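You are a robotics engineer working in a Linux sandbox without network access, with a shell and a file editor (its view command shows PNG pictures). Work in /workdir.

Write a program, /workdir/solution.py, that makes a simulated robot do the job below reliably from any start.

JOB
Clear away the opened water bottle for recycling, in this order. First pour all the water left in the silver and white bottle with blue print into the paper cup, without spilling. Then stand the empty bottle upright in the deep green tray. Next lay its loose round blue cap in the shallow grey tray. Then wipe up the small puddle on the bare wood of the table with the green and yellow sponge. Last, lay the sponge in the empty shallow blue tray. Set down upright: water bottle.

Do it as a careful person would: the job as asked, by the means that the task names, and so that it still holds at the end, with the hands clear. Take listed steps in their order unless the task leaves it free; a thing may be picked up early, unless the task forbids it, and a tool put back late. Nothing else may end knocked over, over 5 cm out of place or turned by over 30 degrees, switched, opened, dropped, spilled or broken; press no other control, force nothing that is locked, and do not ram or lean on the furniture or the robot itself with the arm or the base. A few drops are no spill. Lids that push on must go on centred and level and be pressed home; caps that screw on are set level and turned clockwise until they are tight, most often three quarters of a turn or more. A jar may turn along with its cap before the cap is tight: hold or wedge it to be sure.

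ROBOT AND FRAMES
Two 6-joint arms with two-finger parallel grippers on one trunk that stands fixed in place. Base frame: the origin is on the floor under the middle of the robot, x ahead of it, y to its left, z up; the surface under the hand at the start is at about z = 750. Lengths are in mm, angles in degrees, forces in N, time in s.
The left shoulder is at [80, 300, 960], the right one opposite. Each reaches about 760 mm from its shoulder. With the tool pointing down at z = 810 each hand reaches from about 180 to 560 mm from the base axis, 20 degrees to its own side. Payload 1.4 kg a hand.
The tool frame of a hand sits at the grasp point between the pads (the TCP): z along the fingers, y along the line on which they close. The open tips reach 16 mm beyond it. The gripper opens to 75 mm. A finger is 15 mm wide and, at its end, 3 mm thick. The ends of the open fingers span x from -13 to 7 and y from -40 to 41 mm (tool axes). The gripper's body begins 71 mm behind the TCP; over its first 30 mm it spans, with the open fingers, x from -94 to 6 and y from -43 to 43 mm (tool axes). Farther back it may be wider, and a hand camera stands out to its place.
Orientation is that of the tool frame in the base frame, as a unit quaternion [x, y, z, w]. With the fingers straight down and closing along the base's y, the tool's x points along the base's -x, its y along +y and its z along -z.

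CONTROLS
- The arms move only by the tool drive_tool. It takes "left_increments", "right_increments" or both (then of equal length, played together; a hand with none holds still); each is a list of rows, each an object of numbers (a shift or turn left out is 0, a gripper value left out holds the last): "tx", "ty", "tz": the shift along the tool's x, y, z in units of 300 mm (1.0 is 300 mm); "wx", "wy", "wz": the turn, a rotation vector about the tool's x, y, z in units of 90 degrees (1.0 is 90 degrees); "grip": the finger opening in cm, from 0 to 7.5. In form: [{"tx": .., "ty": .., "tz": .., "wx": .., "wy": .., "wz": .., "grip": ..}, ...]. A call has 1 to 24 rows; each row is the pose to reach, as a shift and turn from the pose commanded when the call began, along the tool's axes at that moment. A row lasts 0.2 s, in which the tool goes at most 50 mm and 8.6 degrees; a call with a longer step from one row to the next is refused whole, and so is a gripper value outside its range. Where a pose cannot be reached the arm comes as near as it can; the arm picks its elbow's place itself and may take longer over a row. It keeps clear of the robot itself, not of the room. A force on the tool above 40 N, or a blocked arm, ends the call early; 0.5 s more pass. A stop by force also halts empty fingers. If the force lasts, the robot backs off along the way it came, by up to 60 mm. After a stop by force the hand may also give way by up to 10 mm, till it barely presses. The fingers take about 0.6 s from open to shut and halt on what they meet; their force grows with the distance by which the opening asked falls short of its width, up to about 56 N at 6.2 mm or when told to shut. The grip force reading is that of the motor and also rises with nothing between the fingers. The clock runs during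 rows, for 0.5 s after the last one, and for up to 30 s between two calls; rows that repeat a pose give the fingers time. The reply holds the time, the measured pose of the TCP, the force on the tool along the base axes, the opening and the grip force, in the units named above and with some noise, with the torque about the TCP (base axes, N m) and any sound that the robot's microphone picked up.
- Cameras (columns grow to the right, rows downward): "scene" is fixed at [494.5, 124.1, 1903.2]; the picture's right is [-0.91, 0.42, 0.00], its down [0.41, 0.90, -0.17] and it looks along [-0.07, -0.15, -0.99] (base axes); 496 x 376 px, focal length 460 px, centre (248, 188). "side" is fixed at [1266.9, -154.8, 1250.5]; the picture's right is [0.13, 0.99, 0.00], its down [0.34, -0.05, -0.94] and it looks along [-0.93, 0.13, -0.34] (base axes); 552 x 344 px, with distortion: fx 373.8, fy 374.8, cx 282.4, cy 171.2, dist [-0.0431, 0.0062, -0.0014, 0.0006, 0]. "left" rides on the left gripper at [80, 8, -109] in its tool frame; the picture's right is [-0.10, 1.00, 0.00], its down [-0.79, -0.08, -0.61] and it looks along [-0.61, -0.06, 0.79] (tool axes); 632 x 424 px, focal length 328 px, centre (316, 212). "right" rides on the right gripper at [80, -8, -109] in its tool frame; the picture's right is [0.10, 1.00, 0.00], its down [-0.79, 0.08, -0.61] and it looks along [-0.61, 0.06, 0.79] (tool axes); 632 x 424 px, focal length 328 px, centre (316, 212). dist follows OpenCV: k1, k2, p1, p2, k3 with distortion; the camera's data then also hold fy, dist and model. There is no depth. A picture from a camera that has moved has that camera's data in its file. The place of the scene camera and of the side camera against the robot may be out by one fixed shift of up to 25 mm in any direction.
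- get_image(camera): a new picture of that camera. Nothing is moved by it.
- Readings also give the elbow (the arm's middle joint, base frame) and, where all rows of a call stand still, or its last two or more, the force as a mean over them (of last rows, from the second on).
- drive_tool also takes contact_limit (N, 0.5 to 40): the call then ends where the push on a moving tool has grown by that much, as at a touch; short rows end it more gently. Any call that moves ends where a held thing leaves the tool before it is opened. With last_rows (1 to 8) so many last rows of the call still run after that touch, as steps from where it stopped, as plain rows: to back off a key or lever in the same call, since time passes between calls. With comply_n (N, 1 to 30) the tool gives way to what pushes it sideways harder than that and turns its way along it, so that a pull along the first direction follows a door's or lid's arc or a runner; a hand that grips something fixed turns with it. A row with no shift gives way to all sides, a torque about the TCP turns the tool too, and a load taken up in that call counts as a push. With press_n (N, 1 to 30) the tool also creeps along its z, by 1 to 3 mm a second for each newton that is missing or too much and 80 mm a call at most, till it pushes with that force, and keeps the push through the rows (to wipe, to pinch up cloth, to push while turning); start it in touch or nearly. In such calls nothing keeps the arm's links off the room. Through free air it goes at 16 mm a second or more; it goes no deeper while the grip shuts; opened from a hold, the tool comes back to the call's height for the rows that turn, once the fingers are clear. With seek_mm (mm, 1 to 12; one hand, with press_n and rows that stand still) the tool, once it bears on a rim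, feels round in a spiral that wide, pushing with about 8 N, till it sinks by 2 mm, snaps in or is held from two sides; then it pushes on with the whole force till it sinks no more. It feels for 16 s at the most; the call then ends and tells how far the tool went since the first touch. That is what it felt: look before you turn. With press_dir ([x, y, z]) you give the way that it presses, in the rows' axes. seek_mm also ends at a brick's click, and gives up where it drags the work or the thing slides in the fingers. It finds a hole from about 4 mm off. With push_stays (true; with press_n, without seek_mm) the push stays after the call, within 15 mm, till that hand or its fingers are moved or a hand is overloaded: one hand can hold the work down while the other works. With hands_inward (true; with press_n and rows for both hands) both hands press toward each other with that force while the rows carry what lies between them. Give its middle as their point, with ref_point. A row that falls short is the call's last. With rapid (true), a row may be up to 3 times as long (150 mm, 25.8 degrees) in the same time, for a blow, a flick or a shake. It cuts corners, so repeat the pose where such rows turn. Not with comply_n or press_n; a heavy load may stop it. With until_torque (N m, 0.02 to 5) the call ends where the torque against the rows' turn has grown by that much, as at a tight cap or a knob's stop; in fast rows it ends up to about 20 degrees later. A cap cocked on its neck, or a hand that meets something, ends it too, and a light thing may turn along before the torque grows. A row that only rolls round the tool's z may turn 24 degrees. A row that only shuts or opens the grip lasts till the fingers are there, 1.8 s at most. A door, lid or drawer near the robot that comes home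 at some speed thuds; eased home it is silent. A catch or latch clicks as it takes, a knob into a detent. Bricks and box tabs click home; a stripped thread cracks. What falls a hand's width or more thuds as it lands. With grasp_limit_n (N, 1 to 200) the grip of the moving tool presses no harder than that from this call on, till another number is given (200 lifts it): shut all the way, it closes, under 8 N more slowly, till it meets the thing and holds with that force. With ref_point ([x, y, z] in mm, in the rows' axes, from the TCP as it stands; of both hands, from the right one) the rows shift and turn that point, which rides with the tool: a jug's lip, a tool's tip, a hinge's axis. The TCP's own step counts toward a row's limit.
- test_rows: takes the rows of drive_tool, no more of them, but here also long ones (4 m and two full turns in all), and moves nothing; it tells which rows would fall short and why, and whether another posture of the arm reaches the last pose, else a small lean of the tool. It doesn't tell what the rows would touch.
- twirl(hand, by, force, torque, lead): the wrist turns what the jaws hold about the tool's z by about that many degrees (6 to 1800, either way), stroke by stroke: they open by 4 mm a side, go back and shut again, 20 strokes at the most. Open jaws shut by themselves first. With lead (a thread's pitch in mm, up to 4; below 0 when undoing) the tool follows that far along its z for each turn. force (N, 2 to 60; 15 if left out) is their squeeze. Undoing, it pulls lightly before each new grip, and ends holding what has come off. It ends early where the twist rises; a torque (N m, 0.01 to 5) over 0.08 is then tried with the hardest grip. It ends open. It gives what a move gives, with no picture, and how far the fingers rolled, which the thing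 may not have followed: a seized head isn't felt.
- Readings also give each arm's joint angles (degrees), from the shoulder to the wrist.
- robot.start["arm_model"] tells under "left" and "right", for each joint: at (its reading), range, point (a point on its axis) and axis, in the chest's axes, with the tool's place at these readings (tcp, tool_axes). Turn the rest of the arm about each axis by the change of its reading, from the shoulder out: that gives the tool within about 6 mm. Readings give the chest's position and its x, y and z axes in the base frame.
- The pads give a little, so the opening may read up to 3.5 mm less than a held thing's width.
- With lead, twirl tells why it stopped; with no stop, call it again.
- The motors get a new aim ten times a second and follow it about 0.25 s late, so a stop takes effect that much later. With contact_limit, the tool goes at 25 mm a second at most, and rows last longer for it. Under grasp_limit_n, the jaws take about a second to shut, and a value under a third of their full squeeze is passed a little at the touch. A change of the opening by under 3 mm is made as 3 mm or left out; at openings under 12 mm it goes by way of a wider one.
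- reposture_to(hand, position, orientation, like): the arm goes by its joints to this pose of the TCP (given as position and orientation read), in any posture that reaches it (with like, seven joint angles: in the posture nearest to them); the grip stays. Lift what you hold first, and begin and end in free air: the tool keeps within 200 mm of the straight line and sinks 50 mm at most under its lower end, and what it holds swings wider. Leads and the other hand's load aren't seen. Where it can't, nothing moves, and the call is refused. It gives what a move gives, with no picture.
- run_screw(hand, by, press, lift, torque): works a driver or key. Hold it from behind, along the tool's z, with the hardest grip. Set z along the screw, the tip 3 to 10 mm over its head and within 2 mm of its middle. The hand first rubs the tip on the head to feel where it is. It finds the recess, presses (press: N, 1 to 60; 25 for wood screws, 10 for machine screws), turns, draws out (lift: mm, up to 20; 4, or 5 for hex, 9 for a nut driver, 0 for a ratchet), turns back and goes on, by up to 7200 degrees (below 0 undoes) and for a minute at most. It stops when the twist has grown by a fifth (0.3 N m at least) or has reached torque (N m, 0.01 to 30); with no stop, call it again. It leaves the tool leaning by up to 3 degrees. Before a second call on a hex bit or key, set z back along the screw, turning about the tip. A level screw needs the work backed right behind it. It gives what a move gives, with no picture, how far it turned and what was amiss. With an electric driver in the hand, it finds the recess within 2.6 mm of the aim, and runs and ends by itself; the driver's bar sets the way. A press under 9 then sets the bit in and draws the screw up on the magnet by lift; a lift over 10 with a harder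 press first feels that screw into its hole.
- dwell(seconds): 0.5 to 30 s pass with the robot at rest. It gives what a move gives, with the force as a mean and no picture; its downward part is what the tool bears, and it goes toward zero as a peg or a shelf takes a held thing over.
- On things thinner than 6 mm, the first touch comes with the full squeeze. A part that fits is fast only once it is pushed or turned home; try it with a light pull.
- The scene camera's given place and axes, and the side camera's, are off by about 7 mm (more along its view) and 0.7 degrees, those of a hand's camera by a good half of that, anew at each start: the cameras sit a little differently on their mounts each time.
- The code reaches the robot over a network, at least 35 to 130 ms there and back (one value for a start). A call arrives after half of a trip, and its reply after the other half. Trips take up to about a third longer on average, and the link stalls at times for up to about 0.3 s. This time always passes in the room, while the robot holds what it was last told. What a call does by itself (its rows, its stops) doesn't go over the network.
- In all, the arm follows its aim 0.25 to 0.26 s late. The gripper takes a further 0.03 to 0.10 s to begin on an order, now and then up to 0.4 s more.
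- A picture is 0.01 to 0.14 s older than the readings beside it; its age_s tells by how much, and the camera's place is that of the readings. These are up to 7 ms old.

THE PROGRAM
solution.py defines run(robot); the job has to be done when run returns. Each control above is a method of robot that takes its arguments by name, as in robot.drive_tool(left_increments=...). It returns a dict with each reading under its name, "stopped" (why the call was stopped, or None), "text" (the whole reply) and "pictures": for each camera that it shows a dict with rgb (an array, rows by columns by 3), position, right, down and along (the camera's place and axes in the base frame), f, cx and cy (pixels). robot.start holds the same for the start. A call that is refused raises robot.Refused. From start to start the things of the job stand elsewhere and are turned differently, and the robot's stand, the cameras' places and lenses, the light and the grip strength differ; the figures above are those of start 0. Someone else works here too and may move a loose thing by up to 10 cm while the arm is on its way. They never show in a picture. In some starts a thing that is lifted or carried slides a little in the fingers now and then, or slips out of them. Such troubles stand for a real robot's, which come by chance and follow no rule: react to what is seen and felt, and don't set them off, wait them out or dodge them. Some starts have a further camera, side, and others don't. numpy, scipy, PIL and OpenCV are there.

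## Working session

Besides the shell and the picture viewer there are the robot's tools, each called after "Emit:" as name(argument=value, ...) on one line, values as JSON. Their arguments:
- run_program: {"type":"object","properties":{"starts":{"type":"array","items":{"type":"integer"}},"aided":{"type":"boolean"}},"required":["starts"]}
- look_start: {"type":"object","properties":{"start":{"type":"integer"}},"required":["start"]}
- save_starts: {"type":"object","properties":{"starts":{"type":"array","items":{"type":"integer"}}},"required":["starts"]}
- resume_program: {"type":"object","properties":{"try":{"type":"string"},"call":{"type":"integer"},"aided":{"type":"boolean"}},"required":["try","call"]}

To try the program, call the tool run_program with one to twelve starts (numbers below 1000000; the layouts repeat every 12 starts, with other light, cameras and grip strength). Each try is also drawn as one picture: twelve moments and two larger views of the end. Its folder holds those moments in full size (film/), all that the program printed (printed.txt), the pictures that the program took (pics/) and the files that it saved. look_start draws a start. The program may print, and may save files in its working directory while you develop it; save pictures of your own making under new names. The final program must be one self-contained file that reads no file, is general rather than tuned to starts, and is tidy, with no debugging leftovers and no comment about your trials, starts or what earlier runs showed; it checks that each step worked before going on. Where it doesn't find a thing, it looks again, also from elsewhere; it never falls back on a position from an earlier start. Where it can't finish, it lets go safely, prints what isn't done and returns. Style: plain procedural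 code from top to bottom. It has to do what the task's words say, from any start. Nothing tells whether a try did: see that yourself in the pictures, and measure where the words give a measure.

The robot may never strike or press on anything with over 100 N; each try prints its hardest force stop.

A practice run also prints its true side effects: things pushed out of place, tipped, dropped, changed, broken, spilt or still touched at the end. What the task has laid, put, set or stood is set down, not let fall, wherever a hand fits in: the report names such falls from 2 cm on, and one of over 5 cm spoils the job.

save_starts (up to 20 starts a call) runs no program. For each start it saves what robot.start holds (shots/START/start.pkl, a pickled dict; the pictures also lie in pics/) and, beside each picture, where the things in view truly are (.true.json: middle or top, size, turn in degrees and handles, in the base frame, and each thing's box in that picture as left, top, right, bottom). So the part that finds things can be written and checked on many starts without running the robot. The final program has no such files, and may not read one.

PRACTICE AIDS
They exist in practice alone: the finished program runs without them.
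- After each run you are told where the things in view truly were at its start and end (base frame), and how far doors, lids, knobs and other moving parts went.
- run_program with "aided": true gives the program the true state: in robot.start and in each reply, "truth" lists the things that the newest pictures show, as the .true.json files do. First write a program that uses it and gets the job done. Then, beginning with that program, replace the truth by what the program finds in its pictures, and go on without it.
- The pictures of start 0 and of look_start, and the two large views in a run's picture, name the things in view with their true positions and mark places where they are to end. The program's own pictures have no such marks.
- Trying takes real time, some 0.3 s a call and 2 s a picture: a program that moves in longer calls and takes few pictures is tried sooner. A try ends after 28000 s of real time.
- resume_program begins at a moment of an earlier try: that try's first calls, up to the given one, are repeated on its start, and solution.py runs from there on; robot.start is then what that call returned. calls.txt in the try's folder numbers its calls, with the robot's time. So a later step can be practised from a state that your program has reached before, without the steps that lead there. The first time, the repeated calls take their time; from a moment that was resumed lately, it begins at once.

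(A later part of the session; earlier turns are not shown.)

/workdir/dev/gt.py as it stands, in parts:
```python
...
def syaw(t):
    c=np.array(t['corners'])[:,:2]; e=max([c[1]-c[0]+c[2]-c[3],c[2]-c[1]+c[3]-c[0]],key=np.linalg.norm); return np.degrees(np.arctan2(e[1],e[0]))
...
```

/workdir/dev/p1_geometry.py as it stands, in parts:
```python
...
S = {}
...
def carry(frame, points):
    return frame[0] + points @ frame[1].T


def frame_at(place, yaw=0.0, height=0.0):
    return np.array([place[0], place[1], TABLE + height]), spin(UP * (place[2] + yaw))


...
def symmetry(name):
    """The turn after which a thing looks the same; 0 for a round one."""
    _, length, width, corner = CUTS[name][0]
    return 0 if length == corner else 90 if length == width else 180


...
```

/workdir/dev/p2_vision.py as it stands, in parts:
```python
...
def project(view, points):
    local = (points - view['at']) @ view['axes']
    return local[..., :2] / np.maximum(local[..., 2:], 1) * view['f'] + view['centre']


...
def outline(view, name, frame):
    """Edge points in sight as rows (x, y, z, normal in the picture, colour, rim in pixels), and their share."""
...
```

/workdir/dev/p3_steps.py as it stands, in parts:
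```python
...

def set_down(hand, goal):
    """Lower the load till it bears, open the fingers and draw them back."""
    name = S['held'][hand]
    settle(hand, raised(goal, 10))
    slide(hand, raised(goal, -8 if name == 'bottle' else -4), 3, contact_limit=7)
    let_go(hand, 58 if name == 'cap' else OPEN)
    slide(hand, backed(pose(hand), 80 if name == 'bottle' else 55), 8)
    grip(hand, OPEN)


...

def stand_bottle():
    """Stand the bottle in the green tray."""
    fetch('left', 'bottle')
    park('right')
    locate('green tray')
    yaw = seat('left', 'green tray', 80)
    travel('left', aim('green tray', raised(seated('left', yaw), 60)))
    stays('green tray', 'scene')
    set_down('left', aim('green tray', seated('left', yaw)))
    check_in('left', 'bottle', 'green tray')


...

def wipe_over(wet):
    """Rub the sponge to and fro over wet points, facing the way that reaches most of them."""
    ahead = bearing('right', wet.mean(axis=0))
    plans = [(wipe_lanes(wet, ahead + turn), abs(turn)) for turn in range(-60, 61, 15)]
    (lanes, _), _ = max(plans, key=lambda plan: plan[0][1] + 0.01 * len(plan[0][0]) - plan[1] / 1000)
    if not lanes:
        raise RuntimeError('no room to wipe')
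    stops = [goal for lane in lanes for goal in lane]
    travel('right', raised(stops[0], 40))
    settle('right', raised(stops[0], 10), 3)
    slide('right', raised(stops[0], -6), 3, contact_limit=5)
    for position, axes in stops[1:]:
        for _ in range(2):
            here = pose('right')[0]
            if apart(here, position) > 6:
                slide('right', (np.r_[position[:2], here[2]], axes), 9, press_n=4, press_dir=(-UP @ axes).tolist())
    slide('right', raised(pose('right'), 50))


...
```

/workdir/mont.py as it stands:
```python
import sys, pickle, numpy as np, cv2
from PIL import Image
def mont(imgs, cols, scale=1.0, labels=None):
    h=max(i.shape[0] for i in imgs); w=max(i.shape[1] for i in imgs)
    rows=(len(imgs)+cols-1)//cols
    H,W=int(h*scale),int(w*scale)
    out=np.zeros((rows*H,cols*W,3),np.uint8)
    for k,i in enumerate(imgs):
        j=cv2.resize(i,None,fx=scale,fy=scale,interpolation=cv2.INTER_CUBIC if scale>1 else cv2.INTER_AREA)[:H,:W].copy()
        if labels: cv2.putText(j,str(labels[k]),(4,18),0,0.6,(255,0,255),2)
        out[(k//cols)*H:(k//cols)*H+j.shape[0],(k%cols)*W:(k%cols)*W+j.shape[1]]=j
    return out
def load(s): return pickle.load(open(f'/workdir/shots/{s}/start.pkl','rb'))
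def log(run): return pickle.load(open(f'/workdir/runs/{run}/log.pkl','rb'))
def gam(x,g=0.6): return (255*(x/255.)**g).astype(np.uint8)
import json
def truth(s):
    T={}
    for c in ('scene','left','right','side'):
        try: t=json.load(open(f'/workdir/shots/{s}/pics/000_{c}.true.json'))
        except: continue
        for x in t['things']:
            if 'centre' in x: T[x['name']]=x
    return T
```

View /workdir/runs/006_start24/film.png

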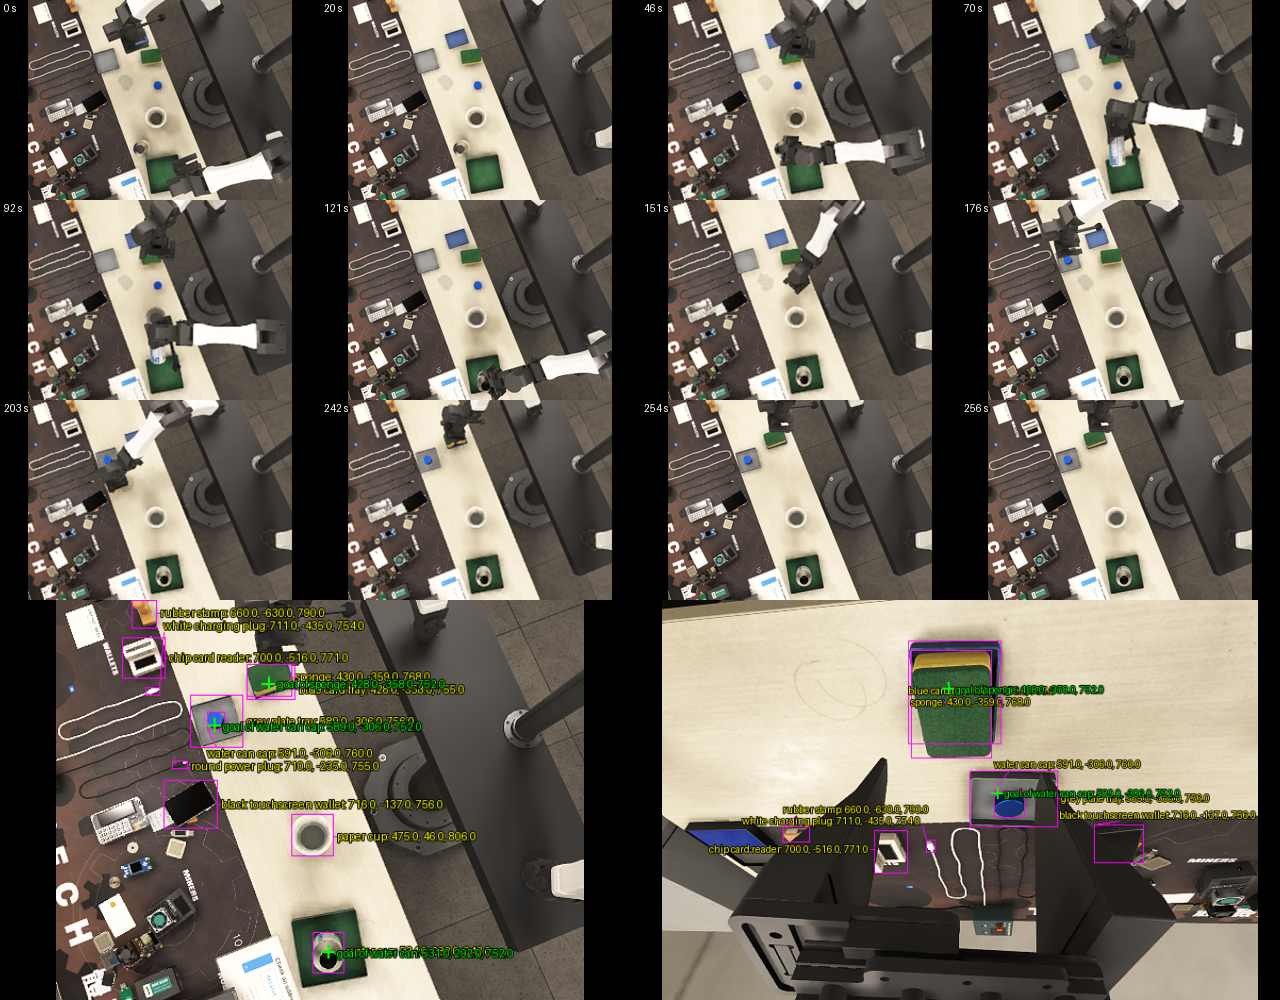

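```bash
cd /workdir && sed 's/  */ /g; s/\[ /[/g; s/ tilt.*\] \(.*\[\)/ \1/' runs/006_start24/printed.txt | grep -v "travel\|prepare" | head -150 | cut -c1-135 | sed 's/stand_bottle/SB/; s/lay_cap/LC/; s/home_in/hi/; s/fetch/f/; s/set_down/sd/; s/wipe_over/wo/; s/ t [0-9.]* / /'
```

```text
 look 8 pour/f/find scene -> bottl,cup,green,cap,spong,grey ,blue 
 look 9 pour/f/find left bottle -> bottl,cup,cap,grey d [0.7 -0.5 -6.7] tilt [-0.6 -2.7 -0.6]
 look 10 pour/f/stays left bottle -> bottl d [-2.3 -1.3 1. ] tilt [-0.2 -2.9 -0.7]
 go 21 pour/f/hi left 1 at [498.7 165.1 879.6] err [-5.8 1. -7.7] 1.2 F [-3.6, -0.2, 1.3] w 74.9
 look 11 pour/f/hi/stays left bottle -> bottl d [-0. 0. 0.8] tilt [-0.1 -2.9 -0.7]
 go 23 pour/f/hi left 1 at [503.9 164.2 886.5] err [-0.7 0.2 -0.8] 0.2 F [-0.6, 0.7, 0.3] w 74.9
 look 12 pour/f/hi/stays left bottle -> bottl d [-0.4 0.4 -0.2] tilt [-0. -2.8 -0.7]
 go 25 pour/f/hi left 4 at [540.6 146.6 871.5] err [0.4 2.3 4. ] 0.5 F [-4.7, 2.0, 1.5] w 74.9
 look 13 pour/f/hi/stays left bottle -> bottl d [-0.1 1.1 -0.2] tilt [0.1 -2.9 -0.7]
 go 27 pour/f/hi left 1 at [542.1 142.7 868.1] err [1.8 -1. 0.6] 0.3 F [-3.3, 1.9, 1.5] w 74.9
 look 14 pour/f/hi/stays left bottle -> bottl d [-1.1 0.6 -1.4] tilt [0.1 -3.3 -0.7]
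 go 29 pour/f/hi left 4 at [574.6 124.3 853.3] err [2.3 -1.8 3.3] 0.6 F [-2.9, 2.0, 3.4] w 74.9
 look 15 pour/f/hi/stays left bottle -> bottl d [0.7 -0.1 1.1] tilt [0.1 -3.4 -0.7]
 go 31 pour/f/hi left 1 at [575.1 124.5 853.2] err [3.1 -1.8 3.2] 0.7 F [1.5, 0.4, -0.1] w 74.9
 look 16 pour/f/hi/stays left bottle -> bottl d [0.7 0. 0.3] tilt [-0.2 -3.2 -0.7]
 go 33 pour/f/hi left 1 at [571.9 127.5 848.2] err [0.3 1.3 -1.8] 0.6 F [0.4, -0.7, 0.8] w 74.9
 look 17 pour/f/hi/stays left bottle -> bottl d [-1.1 -0. 0.3] tilt [-0.1 -3.2 -0.7]
 grip 35 left 0 -> 61.7 55.9
 go 36 pour/f left 8 at [560.2 129.5 882.1] err [-10.3 2.3 -26.3] 3.6 F [-0.2, -0.2, -4.1] w 61.7
 look 18 pour scene -> cup,cap,spong,grey ,blue 
 go 41 pour left 2 at [501.6 128.5 910.4] err [1.3 -0.2 -0. ] 0.4 F [-1.5, 0.9, -0.5] w 61.7
 look 19 pour/stays right cup -> cap,cup d [1.3 -1.5 -2. ] tilt [-1.5 0.9 -2.3]
 go 43 pour left 9 at [501.8 128.9 896.9] err [0.7 -2.1 -6.6] 1.8 F [4.7, 0.0, -2.0] w 61.7
 look 20 pour/stays right cup -> cap,cup d [1.5 0.5 -1.5] tilt [-1.2 1.2 -2.3]
 go 45 pour left 10 at [497.3 125.8 905.3] err [-2.2 -0.6 -1.5] 0.6 F [-3.3, 0.6, -3.7] w 61.7
 look 21 pour/stays right cup -> cap,cup d [1.4 0.4 -0.7] tilt [-1. 1.4 -2.4]
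 go 47 pour left 10 at [497.5 126. 908.7] err [-2. -0.4 4.2] 0.4 F [-3.7, 2.0, -2.1] w 61.7
 look 22 pour/stays right cup -> cap,cup d [1.1 0.6 0.4] tilt [-1.1 1.6 -2.4]
 go 49 pour left 10 at [499.8 124.3 905.9] err [1.1 0.2 2.8] 0.6 F [-3.4, 3.0, -2.0] w 61.7
 go 50 pour left 10 at [498.6 122.6 905.8] err [0.3 -0.2 -0.2] 0.9 F [-3.4, 3.1, -1.0] w 61.7
 go 51 pour left 10 at [499.3 122.3 913.4] err [1.3 0.1 0.9] 0.2 F [-2.9, 2.7, -2.2] w 61.7
 go 52 pour left 10 at [498.6 119.6 920.7] err [1.6 0.2 0.2] 0.2 F [-2.7, 2.9, -1.0] w 61.7
 go 53 pour left 10 at [496. 112.4 932. ] err [1.2 -0.4 2.6] 0.9 F [-3.5, 5.5, 0.2] w 61.4
 go 54 pour left 9 at [491.9 103.1 940.9] err [0.5 0.4 1.4] 0.3 F [-3.1, 4.0, 0.3] w 61.4
 go 55 pour left 5 at [486.7 88.8 952.4] err [0.3 0.6 0.2] 0.2 F [-2.0, 5.7, 0.5] w 61.4
 go 56 pour left 5 at [482.7 71.6 962.7] err [1.3 -2. 1.2] 0.8 F [1.7, -6.5, -0.2] w 61.4
 go 58 pour left 6 at [489.5 101.8 933.6] err [-1.9 -1. -5.9] 0.8 F [4.9, -8.2, -2.3] w 61.4
 go 59 pour left 6 at [495.9 118.9 918.7] err [-1.1 -0.4 -1.8] 0.3 F [-2.5, 2.7, -1.4] w 61.4
 go 60 pour left 6 at [499.1 122.6 906.7] err [0.8 -0.2 0.8] 0.7 F [-0.4, -2.4, -3.0] w 61.4
 go 61 pour left 6 at [498.3 126.7 905.1] err [-1.1 0.4 0.6] 0.2 F [4.6, -1.9, -1.1] w 61.4
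 go 62 pour left 9 at [501.1 131.7 911.3] err [0.1 0.7 7.8] 0.9 F [-0.5, -0.1, 0.7] w 61.4
 go 63 pour left 6 at [500. 128.1 909.6] err [-0.3 -0.6 -0.8] 0.2 F [-4.2, 0.0, 2.0] w 61.4
 look 23 SB/search scene green tray -> cup,cap,spong,grey ,blue MISS
 look 24 SB/search scene green tray -> cup,green,cap,spong,grey ,blue 
 look 25 SB/stays scene green tray -> cup,green,cap,spong,grey ,blue 
 go 72 SB/sd/settle left 5 at [521.9 269.8 860.1] err [1.2 -0.7 -0.3] 0.4 F [-3.9, 1.2, 2.3] w 61.4
 go 73 SB/sd left 6 at [523.8 270.5 849.6] err [3.2 0. 7.1] 1.5 F [-0.1, -0.4, 3.1] w 61.4
 grip 74 left 75.0 -> 74.9 0.0
 go 75 SB/sd left 11 at [451.3 273.9 875.8] err [0.1 -1.1 -7.3] 0.7 F [2.8, -1.2, -2.0] w 74.9
 grip 76 left 75.0 -> 74.9 0.1
 look 26 SB/check_in left bottle+green tray -> bottl MISS d [0.6 0.1 -2.1] tilt [-0.3 -3.2 -0.7]
 look 27 LC/f/find scene -> bottl,cup,green,cap,spong,grey ,blue 
 look 28 LC/f/find right cap -> cap,grey d [-2.4 1.5 3.6] tilt [-1.7 0.9 -2.5]
 look 29 LC/f/stays right cap -> cap d [0. 1.2 -1.1] tilt [-1.5 0.9 -2.5]
 go 84 LC/f/hi right 1 at [368.4 -135.9 809. ] err [-1.6 0.7 -0.4] 0.3 F [-1.2, 0.1, 3.5] w 74.9
 look 30 LC/f/hi/stays right cap -> cap d [-0.3 0.3 0.2] tilt [-1.3 0.8 -2.5]
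 go 86 LC/f/hi right 1 at [367.9 -136.5 807.1] err [-2.1 0.3 -2.3] 0.2 F [-1.9, -0.6, 2.5] w 74.9
 look 31 LC/f/hi/stays right cap -> cap d [0.2 -0.1 -0. ] tilt [-1.2 0.9 -2.5]
 go 88 LC/f/hi right 1 at [368.5 -136.8 807.6] err [-1.5 -0.1 -1.8] 0.3 F [-3.0, -0.2, -1.7] w 74.9
 look 32 LC/f/hi/stays right cap -> cap d [0. -0.1 -0.3] tilt [-1.2 0.8 -2.5]
 go 90 LC/f/hi right 3 at [381.8 -131.2 786.3] err [-2. -1.9 0.1] 0.3 F [-5.6, -1.8, 2.0] w 74.9
 look 33 LC/f/hi/stays right cap -> cap d [0.5 -0.2 0.4] tilt [-1. 0.7 -2.5]
 go 92 LC/f/hi right 1 at [385.2 -129. 786.8] err [1.6 0.2 0.6] 0.3 F [-3.2, -1.0, 1.5] w 74.9
 look 34 LC/f/hi/stays right cap -> cap d [-0. -0.3 -0.4] tilt [-1. 0.7 -2.5]
 go 94 LC/f/settle right 2 at [394.2 -123.5 768.1] err [-0.2 -0.2 0.1] 0.2 F [-3.5, -2.4, 2.6] w 74.9
 grip 95 right 0 -> 38.6 16.1
 go 96 LC/f right 8 at [394.1 -124.2 820.9] err [-2.4 -1.2 -7.6] 0.8 F [1.6, 0.9, -3.1] w 38.6
 look 35 LC/find scene -> bottl,cup,green,grey ,blue 
 look 36 LC/find right grey tray -> grey d [-0.1 1.8 3. ] tilt [-0.9 0.8 -2.5]
 look 37 LC/stays right grey tray -> grey d [2.3 1.6 -2.5] tilt [-0.4 1.6 -2.4]
 go 102 LC/hi right 1 at [556.4 -328. 811.8] err [-1.4 -0.9 4.1] 0.4 F [-6.8, 0.3, 0.8] w 38.6
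 look 38 LC/hi/stays right grey tray -> grey d [1. -0. 1.5] tilt [-0.4 1.9 -2.4]
 go 104 LC/hi right 1 at [558.3 -327.5 812.3] err [1. -0.4 4.7] 0.2 F [-3.6, 0.8, 1.0] w 38.6
 look 39 LC/hi/stays right grey tray -> grey d [0.1 -0. 0.3] tilt [-0.5 2. -2.4]
 go 106 LC/hi right 1 at [560.9 -328. 811. ] err [3.6 -0.8 3.4] 0.8 F [0.7, 0.4, 1.0] w 38.6
 look 40 LC/hi/stays right grey tray -> grey d [0.2 -0.1 -0.1] tilt [-0.3 2. -2.4]
 go 108 LC/hi right 1 at [557.7 -327.5 807. ] err [0.5 -0.5 -0.7] 0.3 F [0.7, 0.2, 1.8] w 38.6
 look 41 LC/hi/stays right grey tray -> grey d [-0. -0.1 -0.3] tilt [-0.4 2. -2.4]
 go 110 LC/sd/settle right 4 at [578.3 -327.9 776.8] err [-4.2 0.3 -3.7] 0.5 F [-9.4, 0.6, 1.9] w 38.6
 go 111 LC/sd/settle right 1 at [584. -328. 782.3] err [1.5 0.2 1.9] 0.2 F [-5.3, 1.3, 0.4] w 38.6
 go 112 LC/sd/settle right 1 at [584. -328.5 781.9] err [1.5 -0.3 1.4] 0.3 F [1.6, -0.3, 1.0] w 38.6
 go 113 LC/sd/settle right 1 at [583.2 -328.5 780.9] err [0.7 -0.4 0.4] 0.2 F [-7.1, 0.2, 1.7] w 38.6
 go 114 LC/sd right 5 at [585.3 -327.5 770.8] err [2.8 0.7 4.4] 0.3 F [-0.7, 0.4, 3.4] w 38.6
 grip 115 right 58 -> 57.8 0.0
 go 116 LC/sd right 7 at [552.2 -327. 800.6] err [-1.3 -0.7 -14.5] 1.1 F [5.0, 0.2, -0.5] w 57.8
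 grip 117 right 75.0 -> 74.6 0.1
 look 42 LC/check_in right cap+grey tray -> grey MISS d [4.4 -0.4 -1. ] tilt [-0.6 1.2 -2.5]
 look 43 LC/check_in scene cap+grey tray -> bottl,cup,green,spong,grey MISS
 look 44 LC/check_in/find scene -> bottl,cup,green,spong 
 look 45 LC/check_in/find right cap -> grey MISS d [-5.1 -1.3 2.6] tilt [-0.9 1. -2.5]
 look 46 LC/check_in/find/search scene cap -> bottl,cup,green,spong,cap,grey ,blue cap[-8.7 0.1 0. ]
 look 47 LC/check_in/find right cap -> cap,grey d [-0.4 -0.2 -1. ] tilt [-1.1 1.5 -2.5]
 look 48 wipe/f/find scene -> bottl,cup,green,spong,cap,grey ,blue 
 look 49 wipe/f/find right sponge -> spong,blue d [-0.3 2.2 -0.9] tilt [-1.5 1.2 -2.5]
 look 50 wipe/f/stays right sponge -> spong d [1. 0.7 -1.1] tilt [-1.3 0.9 -2.5]
 go 131 wipe/f/hi right 2 at [344.3 -251.6 817.1] err [-1.7 2.4 -0.8] 0.1 F [0.4, 0.8, 3.2] w 74.6
 look 51 wipe/f/hi/stays right sponge -> spong d [-0.5 0.6 0. ] tilt [-1.2 0.6 -2.4]
 go 133 wipe/f/hi right 1 at [344.6 -254.8 815.8] err [-1.7 -0.6 -2.1] 0.3 F [-4.0, -1.2, 1.1] w 74.6
 look 52 wipe/f/hi/stays right sponge -> spong d [-0.2 0.2 0. ] tilt [-1.3 0.6 -2.4]
 go 135 wipe/f/hi right 1 at [346. -255.3 817.4] err [-0.3 -1. -0.5] 0.4 F [-1.7, -0.8, 0.9] w 74.6
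 look 53 wipe/f/hi/stays right sponge -> spong d [0. 0.1 0. ] tilt [-1.4 0.7 -2.4]
 go 137 wipe/f/hi right 3 at [358.8 -259. 794. ] err [-2.7 -1. -0.7] 0.7 F [-3.1, -0.4, 1.4] w 74.6
 look 54 wipe/f/hi/stays right sponge -> spong d [0.4 -0.1 0.1] tilt [-1.3 0.7 -2.4]
 go 139 wipe/f/hi right 1 at [363.1 -257.9 795.6] err [1.7 0.1 0.9] 0.1 F [1.1, 1.0, 0.3] w 74.6
 look 55 wipe/f/hi/stays right sponge -> spong d [-0.3 -0.3 -0.1] tilt [-1.1 0.6 -2.4]
 go 141 wipe/f/settle right 2 at [373.9 -259.7 775.4] err [0.4 0.9 -1. ] 0.2 F [-3.6, 1.2, 1.3] w 74.6
 grip 142 right 44.0 -> 44.6 5.6
 go 143 wipe/f right 8 at [373.7 -259.9 831.2] err [-2.8 -0.8 -5.1] 1.0 F [1.7, 0.2, -3.8] w 44.6
 look 56 wipe scene -> bottl,cup,green,cap,grey 
 look 57 wipe/see_water right -> cup,cap,grey d [-3. -7.4 1. ] tilt [-0.9 0.5 -2.7]
 go 148 wipe/wo/settle right 3 at [506.6 -225.6 789. ] err [-0.1 -0.2 2.7] 0.2 F [-0.1, 1.2, 1.5] w 44.6
 ! 149 right stopped in row 6 (right hand): the force on the tool changed by as much as was asked; the commanded pose now lies on the r
 go 149 wipe/wo right 7 at [507.6 -225.5 779.9] err [0.9 -0.2 9.6] 0.1 F [-0.6, 0.5, -0.8] w 44.6
 go 150 wipe/wo right 8 at [570.8 -212.3 774.8] err [-0.4 -1. -5.1] 0.5 F [-11.4, -2.8, 5.4] w 44.9
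 go 151 wipe/wo right 2 at [572.1 -204.7 774.6] err [4.3 -9.5 -0.2] 1.2 F [-9.1, -3.4, 5.0] w 44.9
 go 152 wipe/wo right 2 at [573. -198.4 775.2] err [5.2 -3.2 0.6] 1.5 F [-8.0, -3.8, 5.5] w 44.9
 go 153 wipe/wo right 8 at [538.5 -195.6 774.2] err [35.3 13.6 -1. ] 8.3 F [5.5, 0.8, 2.7] w 44.9
 go 154 wipe/wo right 5 at [517.7 -199. 771.2] err [14.5 10.2 -3. ] 3.8 F [4.5, 1.6, 3.6] w 44.9
 go 155 wipe/wo right 3 at [505.6 -197. 770.7] err [5.9 -3.9 -0.5] 1.3 F [7.9, -0.5, 3.8] w 44.9
 go 156 wipe/wo right 1 at [500. -195.1 770.2] err [0.2 -1.9 -0.6] 0.6 F [6.0, -1.1, 5.1] w 44.9
 go 157 wipe/wo right 8 at [512.1 -190.6 767.7] err [-52.1 -11.4 -2.4] 11.8 F [-10.0, -3.9, 16.5] w 45.2
 go 158 wipe/wo right 6 at [547.1 -182.2 767.6] err [-17.1 -3. -0.1] 4.6 F [-11.9, -2.8, 11.2] w 44.9
 go 159 wipe/wo right 3 at [571.8 -164.5 770.8] err [11. -1.4 3.2] 2.3 F [-5.9, -3.6, 8.8] w 44.9
 go 160 wipe/wo right 2 at [571.7 -162.8 771.4] err [11. 0.3 0.6] 2.4 F [1.5, -2.1, 4.7] w 44.9
 go 161 wipe/wo right 9 at [530.7 -160.4 771.3] err [34.5 16.7 -0.1] 8.7 F [7.9, 2.4, 2.3] w 44.9
 go 162 wipe/wo right 5 at [509.9 -166.6 768.3] err [13.6 10.6 -3. ] 3.7 F [5.4, 1.8, 6.4] w 44.9
 go 163 wipe/wo right 2 at [495. -164.7 767.6] err [2.3 -3.7 -0.6] 0.6 F [4.7, -1.4, 7.1] w 44.9
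 go 164 wipe/wo right 8 at [503.5 -161.4 765.9] err [-53.7 -14.4 -1.7] 12.6 F [-8.8, -4.4, 16.6] w 44.9
 go 165 wipe/wo right 7 at [516.6 -158.7 766.6] err [-40.6 -11.7 0.7] 10.5 F [-14.4, -6.0, 17.0] w 44.9
 go 166 wipe/wo right 5 at [539.8 -150.2 785.3] err [23.2 8.6 -31.3] 6.7 F [5.6, 1.8, -2.8] w 44.6
 look 58 wipe/see_water right -> cup,cap,grey d [-2.7 0.8 0.1] tilt [-1.2 0. -2.7]
 look 59 lay_sponge/find scene -> bottl,cup,green,cap,grey 
 look 60 lay_sponge/find right blue tray -> blue d [1.3 3.8 1.9] tilt [-1. 0.4 -2.7]
 look 61 lay_sponge/stays right blue tray -> blue d [0.6 3. -1.7] tilt [-0.9 0.9 -2.6]
 go 174 lay_sponge/hi right 2 at [374.5 -378.6 814.4] err [-5.3 0.4 -0.9] 0.4 F [-3.5, 2.3, -0.1] w 44.6
 look 62 lay_sponge/hi/stays right blue tray -> blue d [0.3 -0. 0.9] tilt [-1. 1. -2.6]
 go 176 lay_sponge/hi right 1 at [381. -379.9 816.5] err [1.4 -0.8 1.1] 0.4 F [-3.0, 1.8, 0.8] w 44.6
 look 63 lay_sponge/hi/stays right blue tray -> blue d [0.9 0.1 -0.7] tilt [-1. 1.2 -2.6]
 go 178 lay_sponge/hi right 1 at [383.5 -380. 816.9] err [4.3 -0.9 1.5] 0.7 F [-0.1, 0.5, 1.0] w 44.6
 look 64 lay_sponge/hi/stays right blue tray -> blue d [0.6 0.2 -0. ] tilt [-1. 1.3 -2.6]
 go 180 lay_sponge/hi right 1 at [379.2 -378.2 813.8] err [0.4 1. -1.5] 0.4 F [-0.9, 0.4, -1.5] w 44.6
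 look 65 lay_sponge/hi/stays right blue tray -> blue d [0.1 -0.3 0.1] tilt [-1. 1.4 -2.6]
 go 182 lay_sponge/sd/settle right 3 at [399.9 -381.3 790.2] err [-4.3 -1.6 1.9] 0.4 F [-3.6, -0.2, 1.9] w 44.6
 go 183 lay_sponge/sd/settle right 1 at [403.2 -379.1 787.5] err [-1. 0.6 -0.8] 0.5 F [-3.8, 0.8, 1.5] w 44.6
 go 184 lay_sponge/sd right 5 at [411.3 -380.5 778.8] err [7.1 -0.8 4.4] 1.2 F [-2.2, 0.4, 4.1] w 44.9
 grip 185 right 75.0 -> 74.9 0.0
 go 186 lay_sponge/sd right 7 at [380.8 -378.9 817.5] err [1.4 0.6 -5.1] 0.5 F [3.4, 0.0, -1.9] w 74.9
 grip 187 right 75.0 -> 74.9 0.1
 look 66 lay_sponge/check_in right sponge+blue tray -> blue MISS d [-3.8 0.3 -0.3] tilt [-1.1 1.7 -2.6]
 look 67 lay_sponge/check_in scene sponge+blue tray -> bottl,cup,green,cap,grey ,spong MISS sponge[6.2 7.3 -0.4]
```

```bash
cd /workdir && cat > dev/rl.py <<'EOF'
"""replay of logged looks"""
import pickle,sys,glob,gt
from mont import mont,gam,Image
exec(''.join(open(f'/workdir/dev/{f}.py').read() for f in ('p1_geometry','p2_vision','p3_steps')))
np.set_printoptions(linewidth=220,suppress=True,precision=1)
TN={'bottle':'water can','cup':'paper cup','cap':'water can cap','sponge':'sponge','green tray':'green dice tray','grey tray':'grey plate tray','blue tray':'blue card tray'}
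def tplace(T,n):
    t=T[TN[n]]; return np.array([*t['centre'][:2],0 if not symmetry(n) else gt.syaw(t) if n=='sponge' else t['yaw']+90 if n=='blue tray' else t['yaw']])
def load(start):
    L=pickle.load(open(sorted(glob.glob(f'/workdir/runs/{start}/log.pkl' if '_' in str(start) else f'/workdir/runs/*_start{start}/log.pkl'))[-1],'rb'))
    return L
def shot(l):
    S.clear(); S.update(pickle.loads(pickle.dumps(l['S']))); S['readings']=l['readings']; pic=dict(l['pic']); pic['rgb']=cv2.imdecode(pic['rgb'],1)
    S['doubt']={k:(v if np.ndim(v) else np.array([7*v,v*(.5 if v==1 else 1)])) for k,v in S['doubt'].items()}
    return l['camera'],pic,l['readings']
def dots(im,px,k=1,col=(255,0,255)):
    for u in (px+.5)*k-.5: cv2.circle(im,(int(u[0]*16),int(u[1]*16)),10,col,-1,cv2.LINE_AA,4)
def overlay(view,rgb,names,k=1):
    im=cv2.resize(rgb,None,fx=k,fy=k,interpolation=cv2.INTER_CUBIC) if k!=1 else rgb.copy()
    for n in names:
        F=frame_of(n,S['places'][n]) if 'frame_of' in globals() else frame_at(S['places'][n]); rows,sh=outline(view,n,F)
        if len(rows): dots(im,project(view,carry(F,rows[:,:3])),k)
    return im
def save(ims,cols,k=1,lab=None): Image.fromarray(mont(ims,cols,k,lab)).save('/workdir/pics/t.png')
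if __name__=='__main__':
    ims=[];lab=[]
    for a in sys.argv[3:]:
        s,ii=a.split(':'); L=load(s)
        for i in ii.split(','): l=L[int(i)]; ims.append(gam(shot(l)[1]['rgb'],.85)); lab.append(f'{s}:{i} '+l['who'][-28:])
    save(ims,int(sys.argv[1]),float(sys.argv[2]),lab)
EOF
rm -f pics/t.png; ./py dev/rl.py 3 0.8 24:22,42,56,57,58,60,65,66,69
```

```text
(no output)
```

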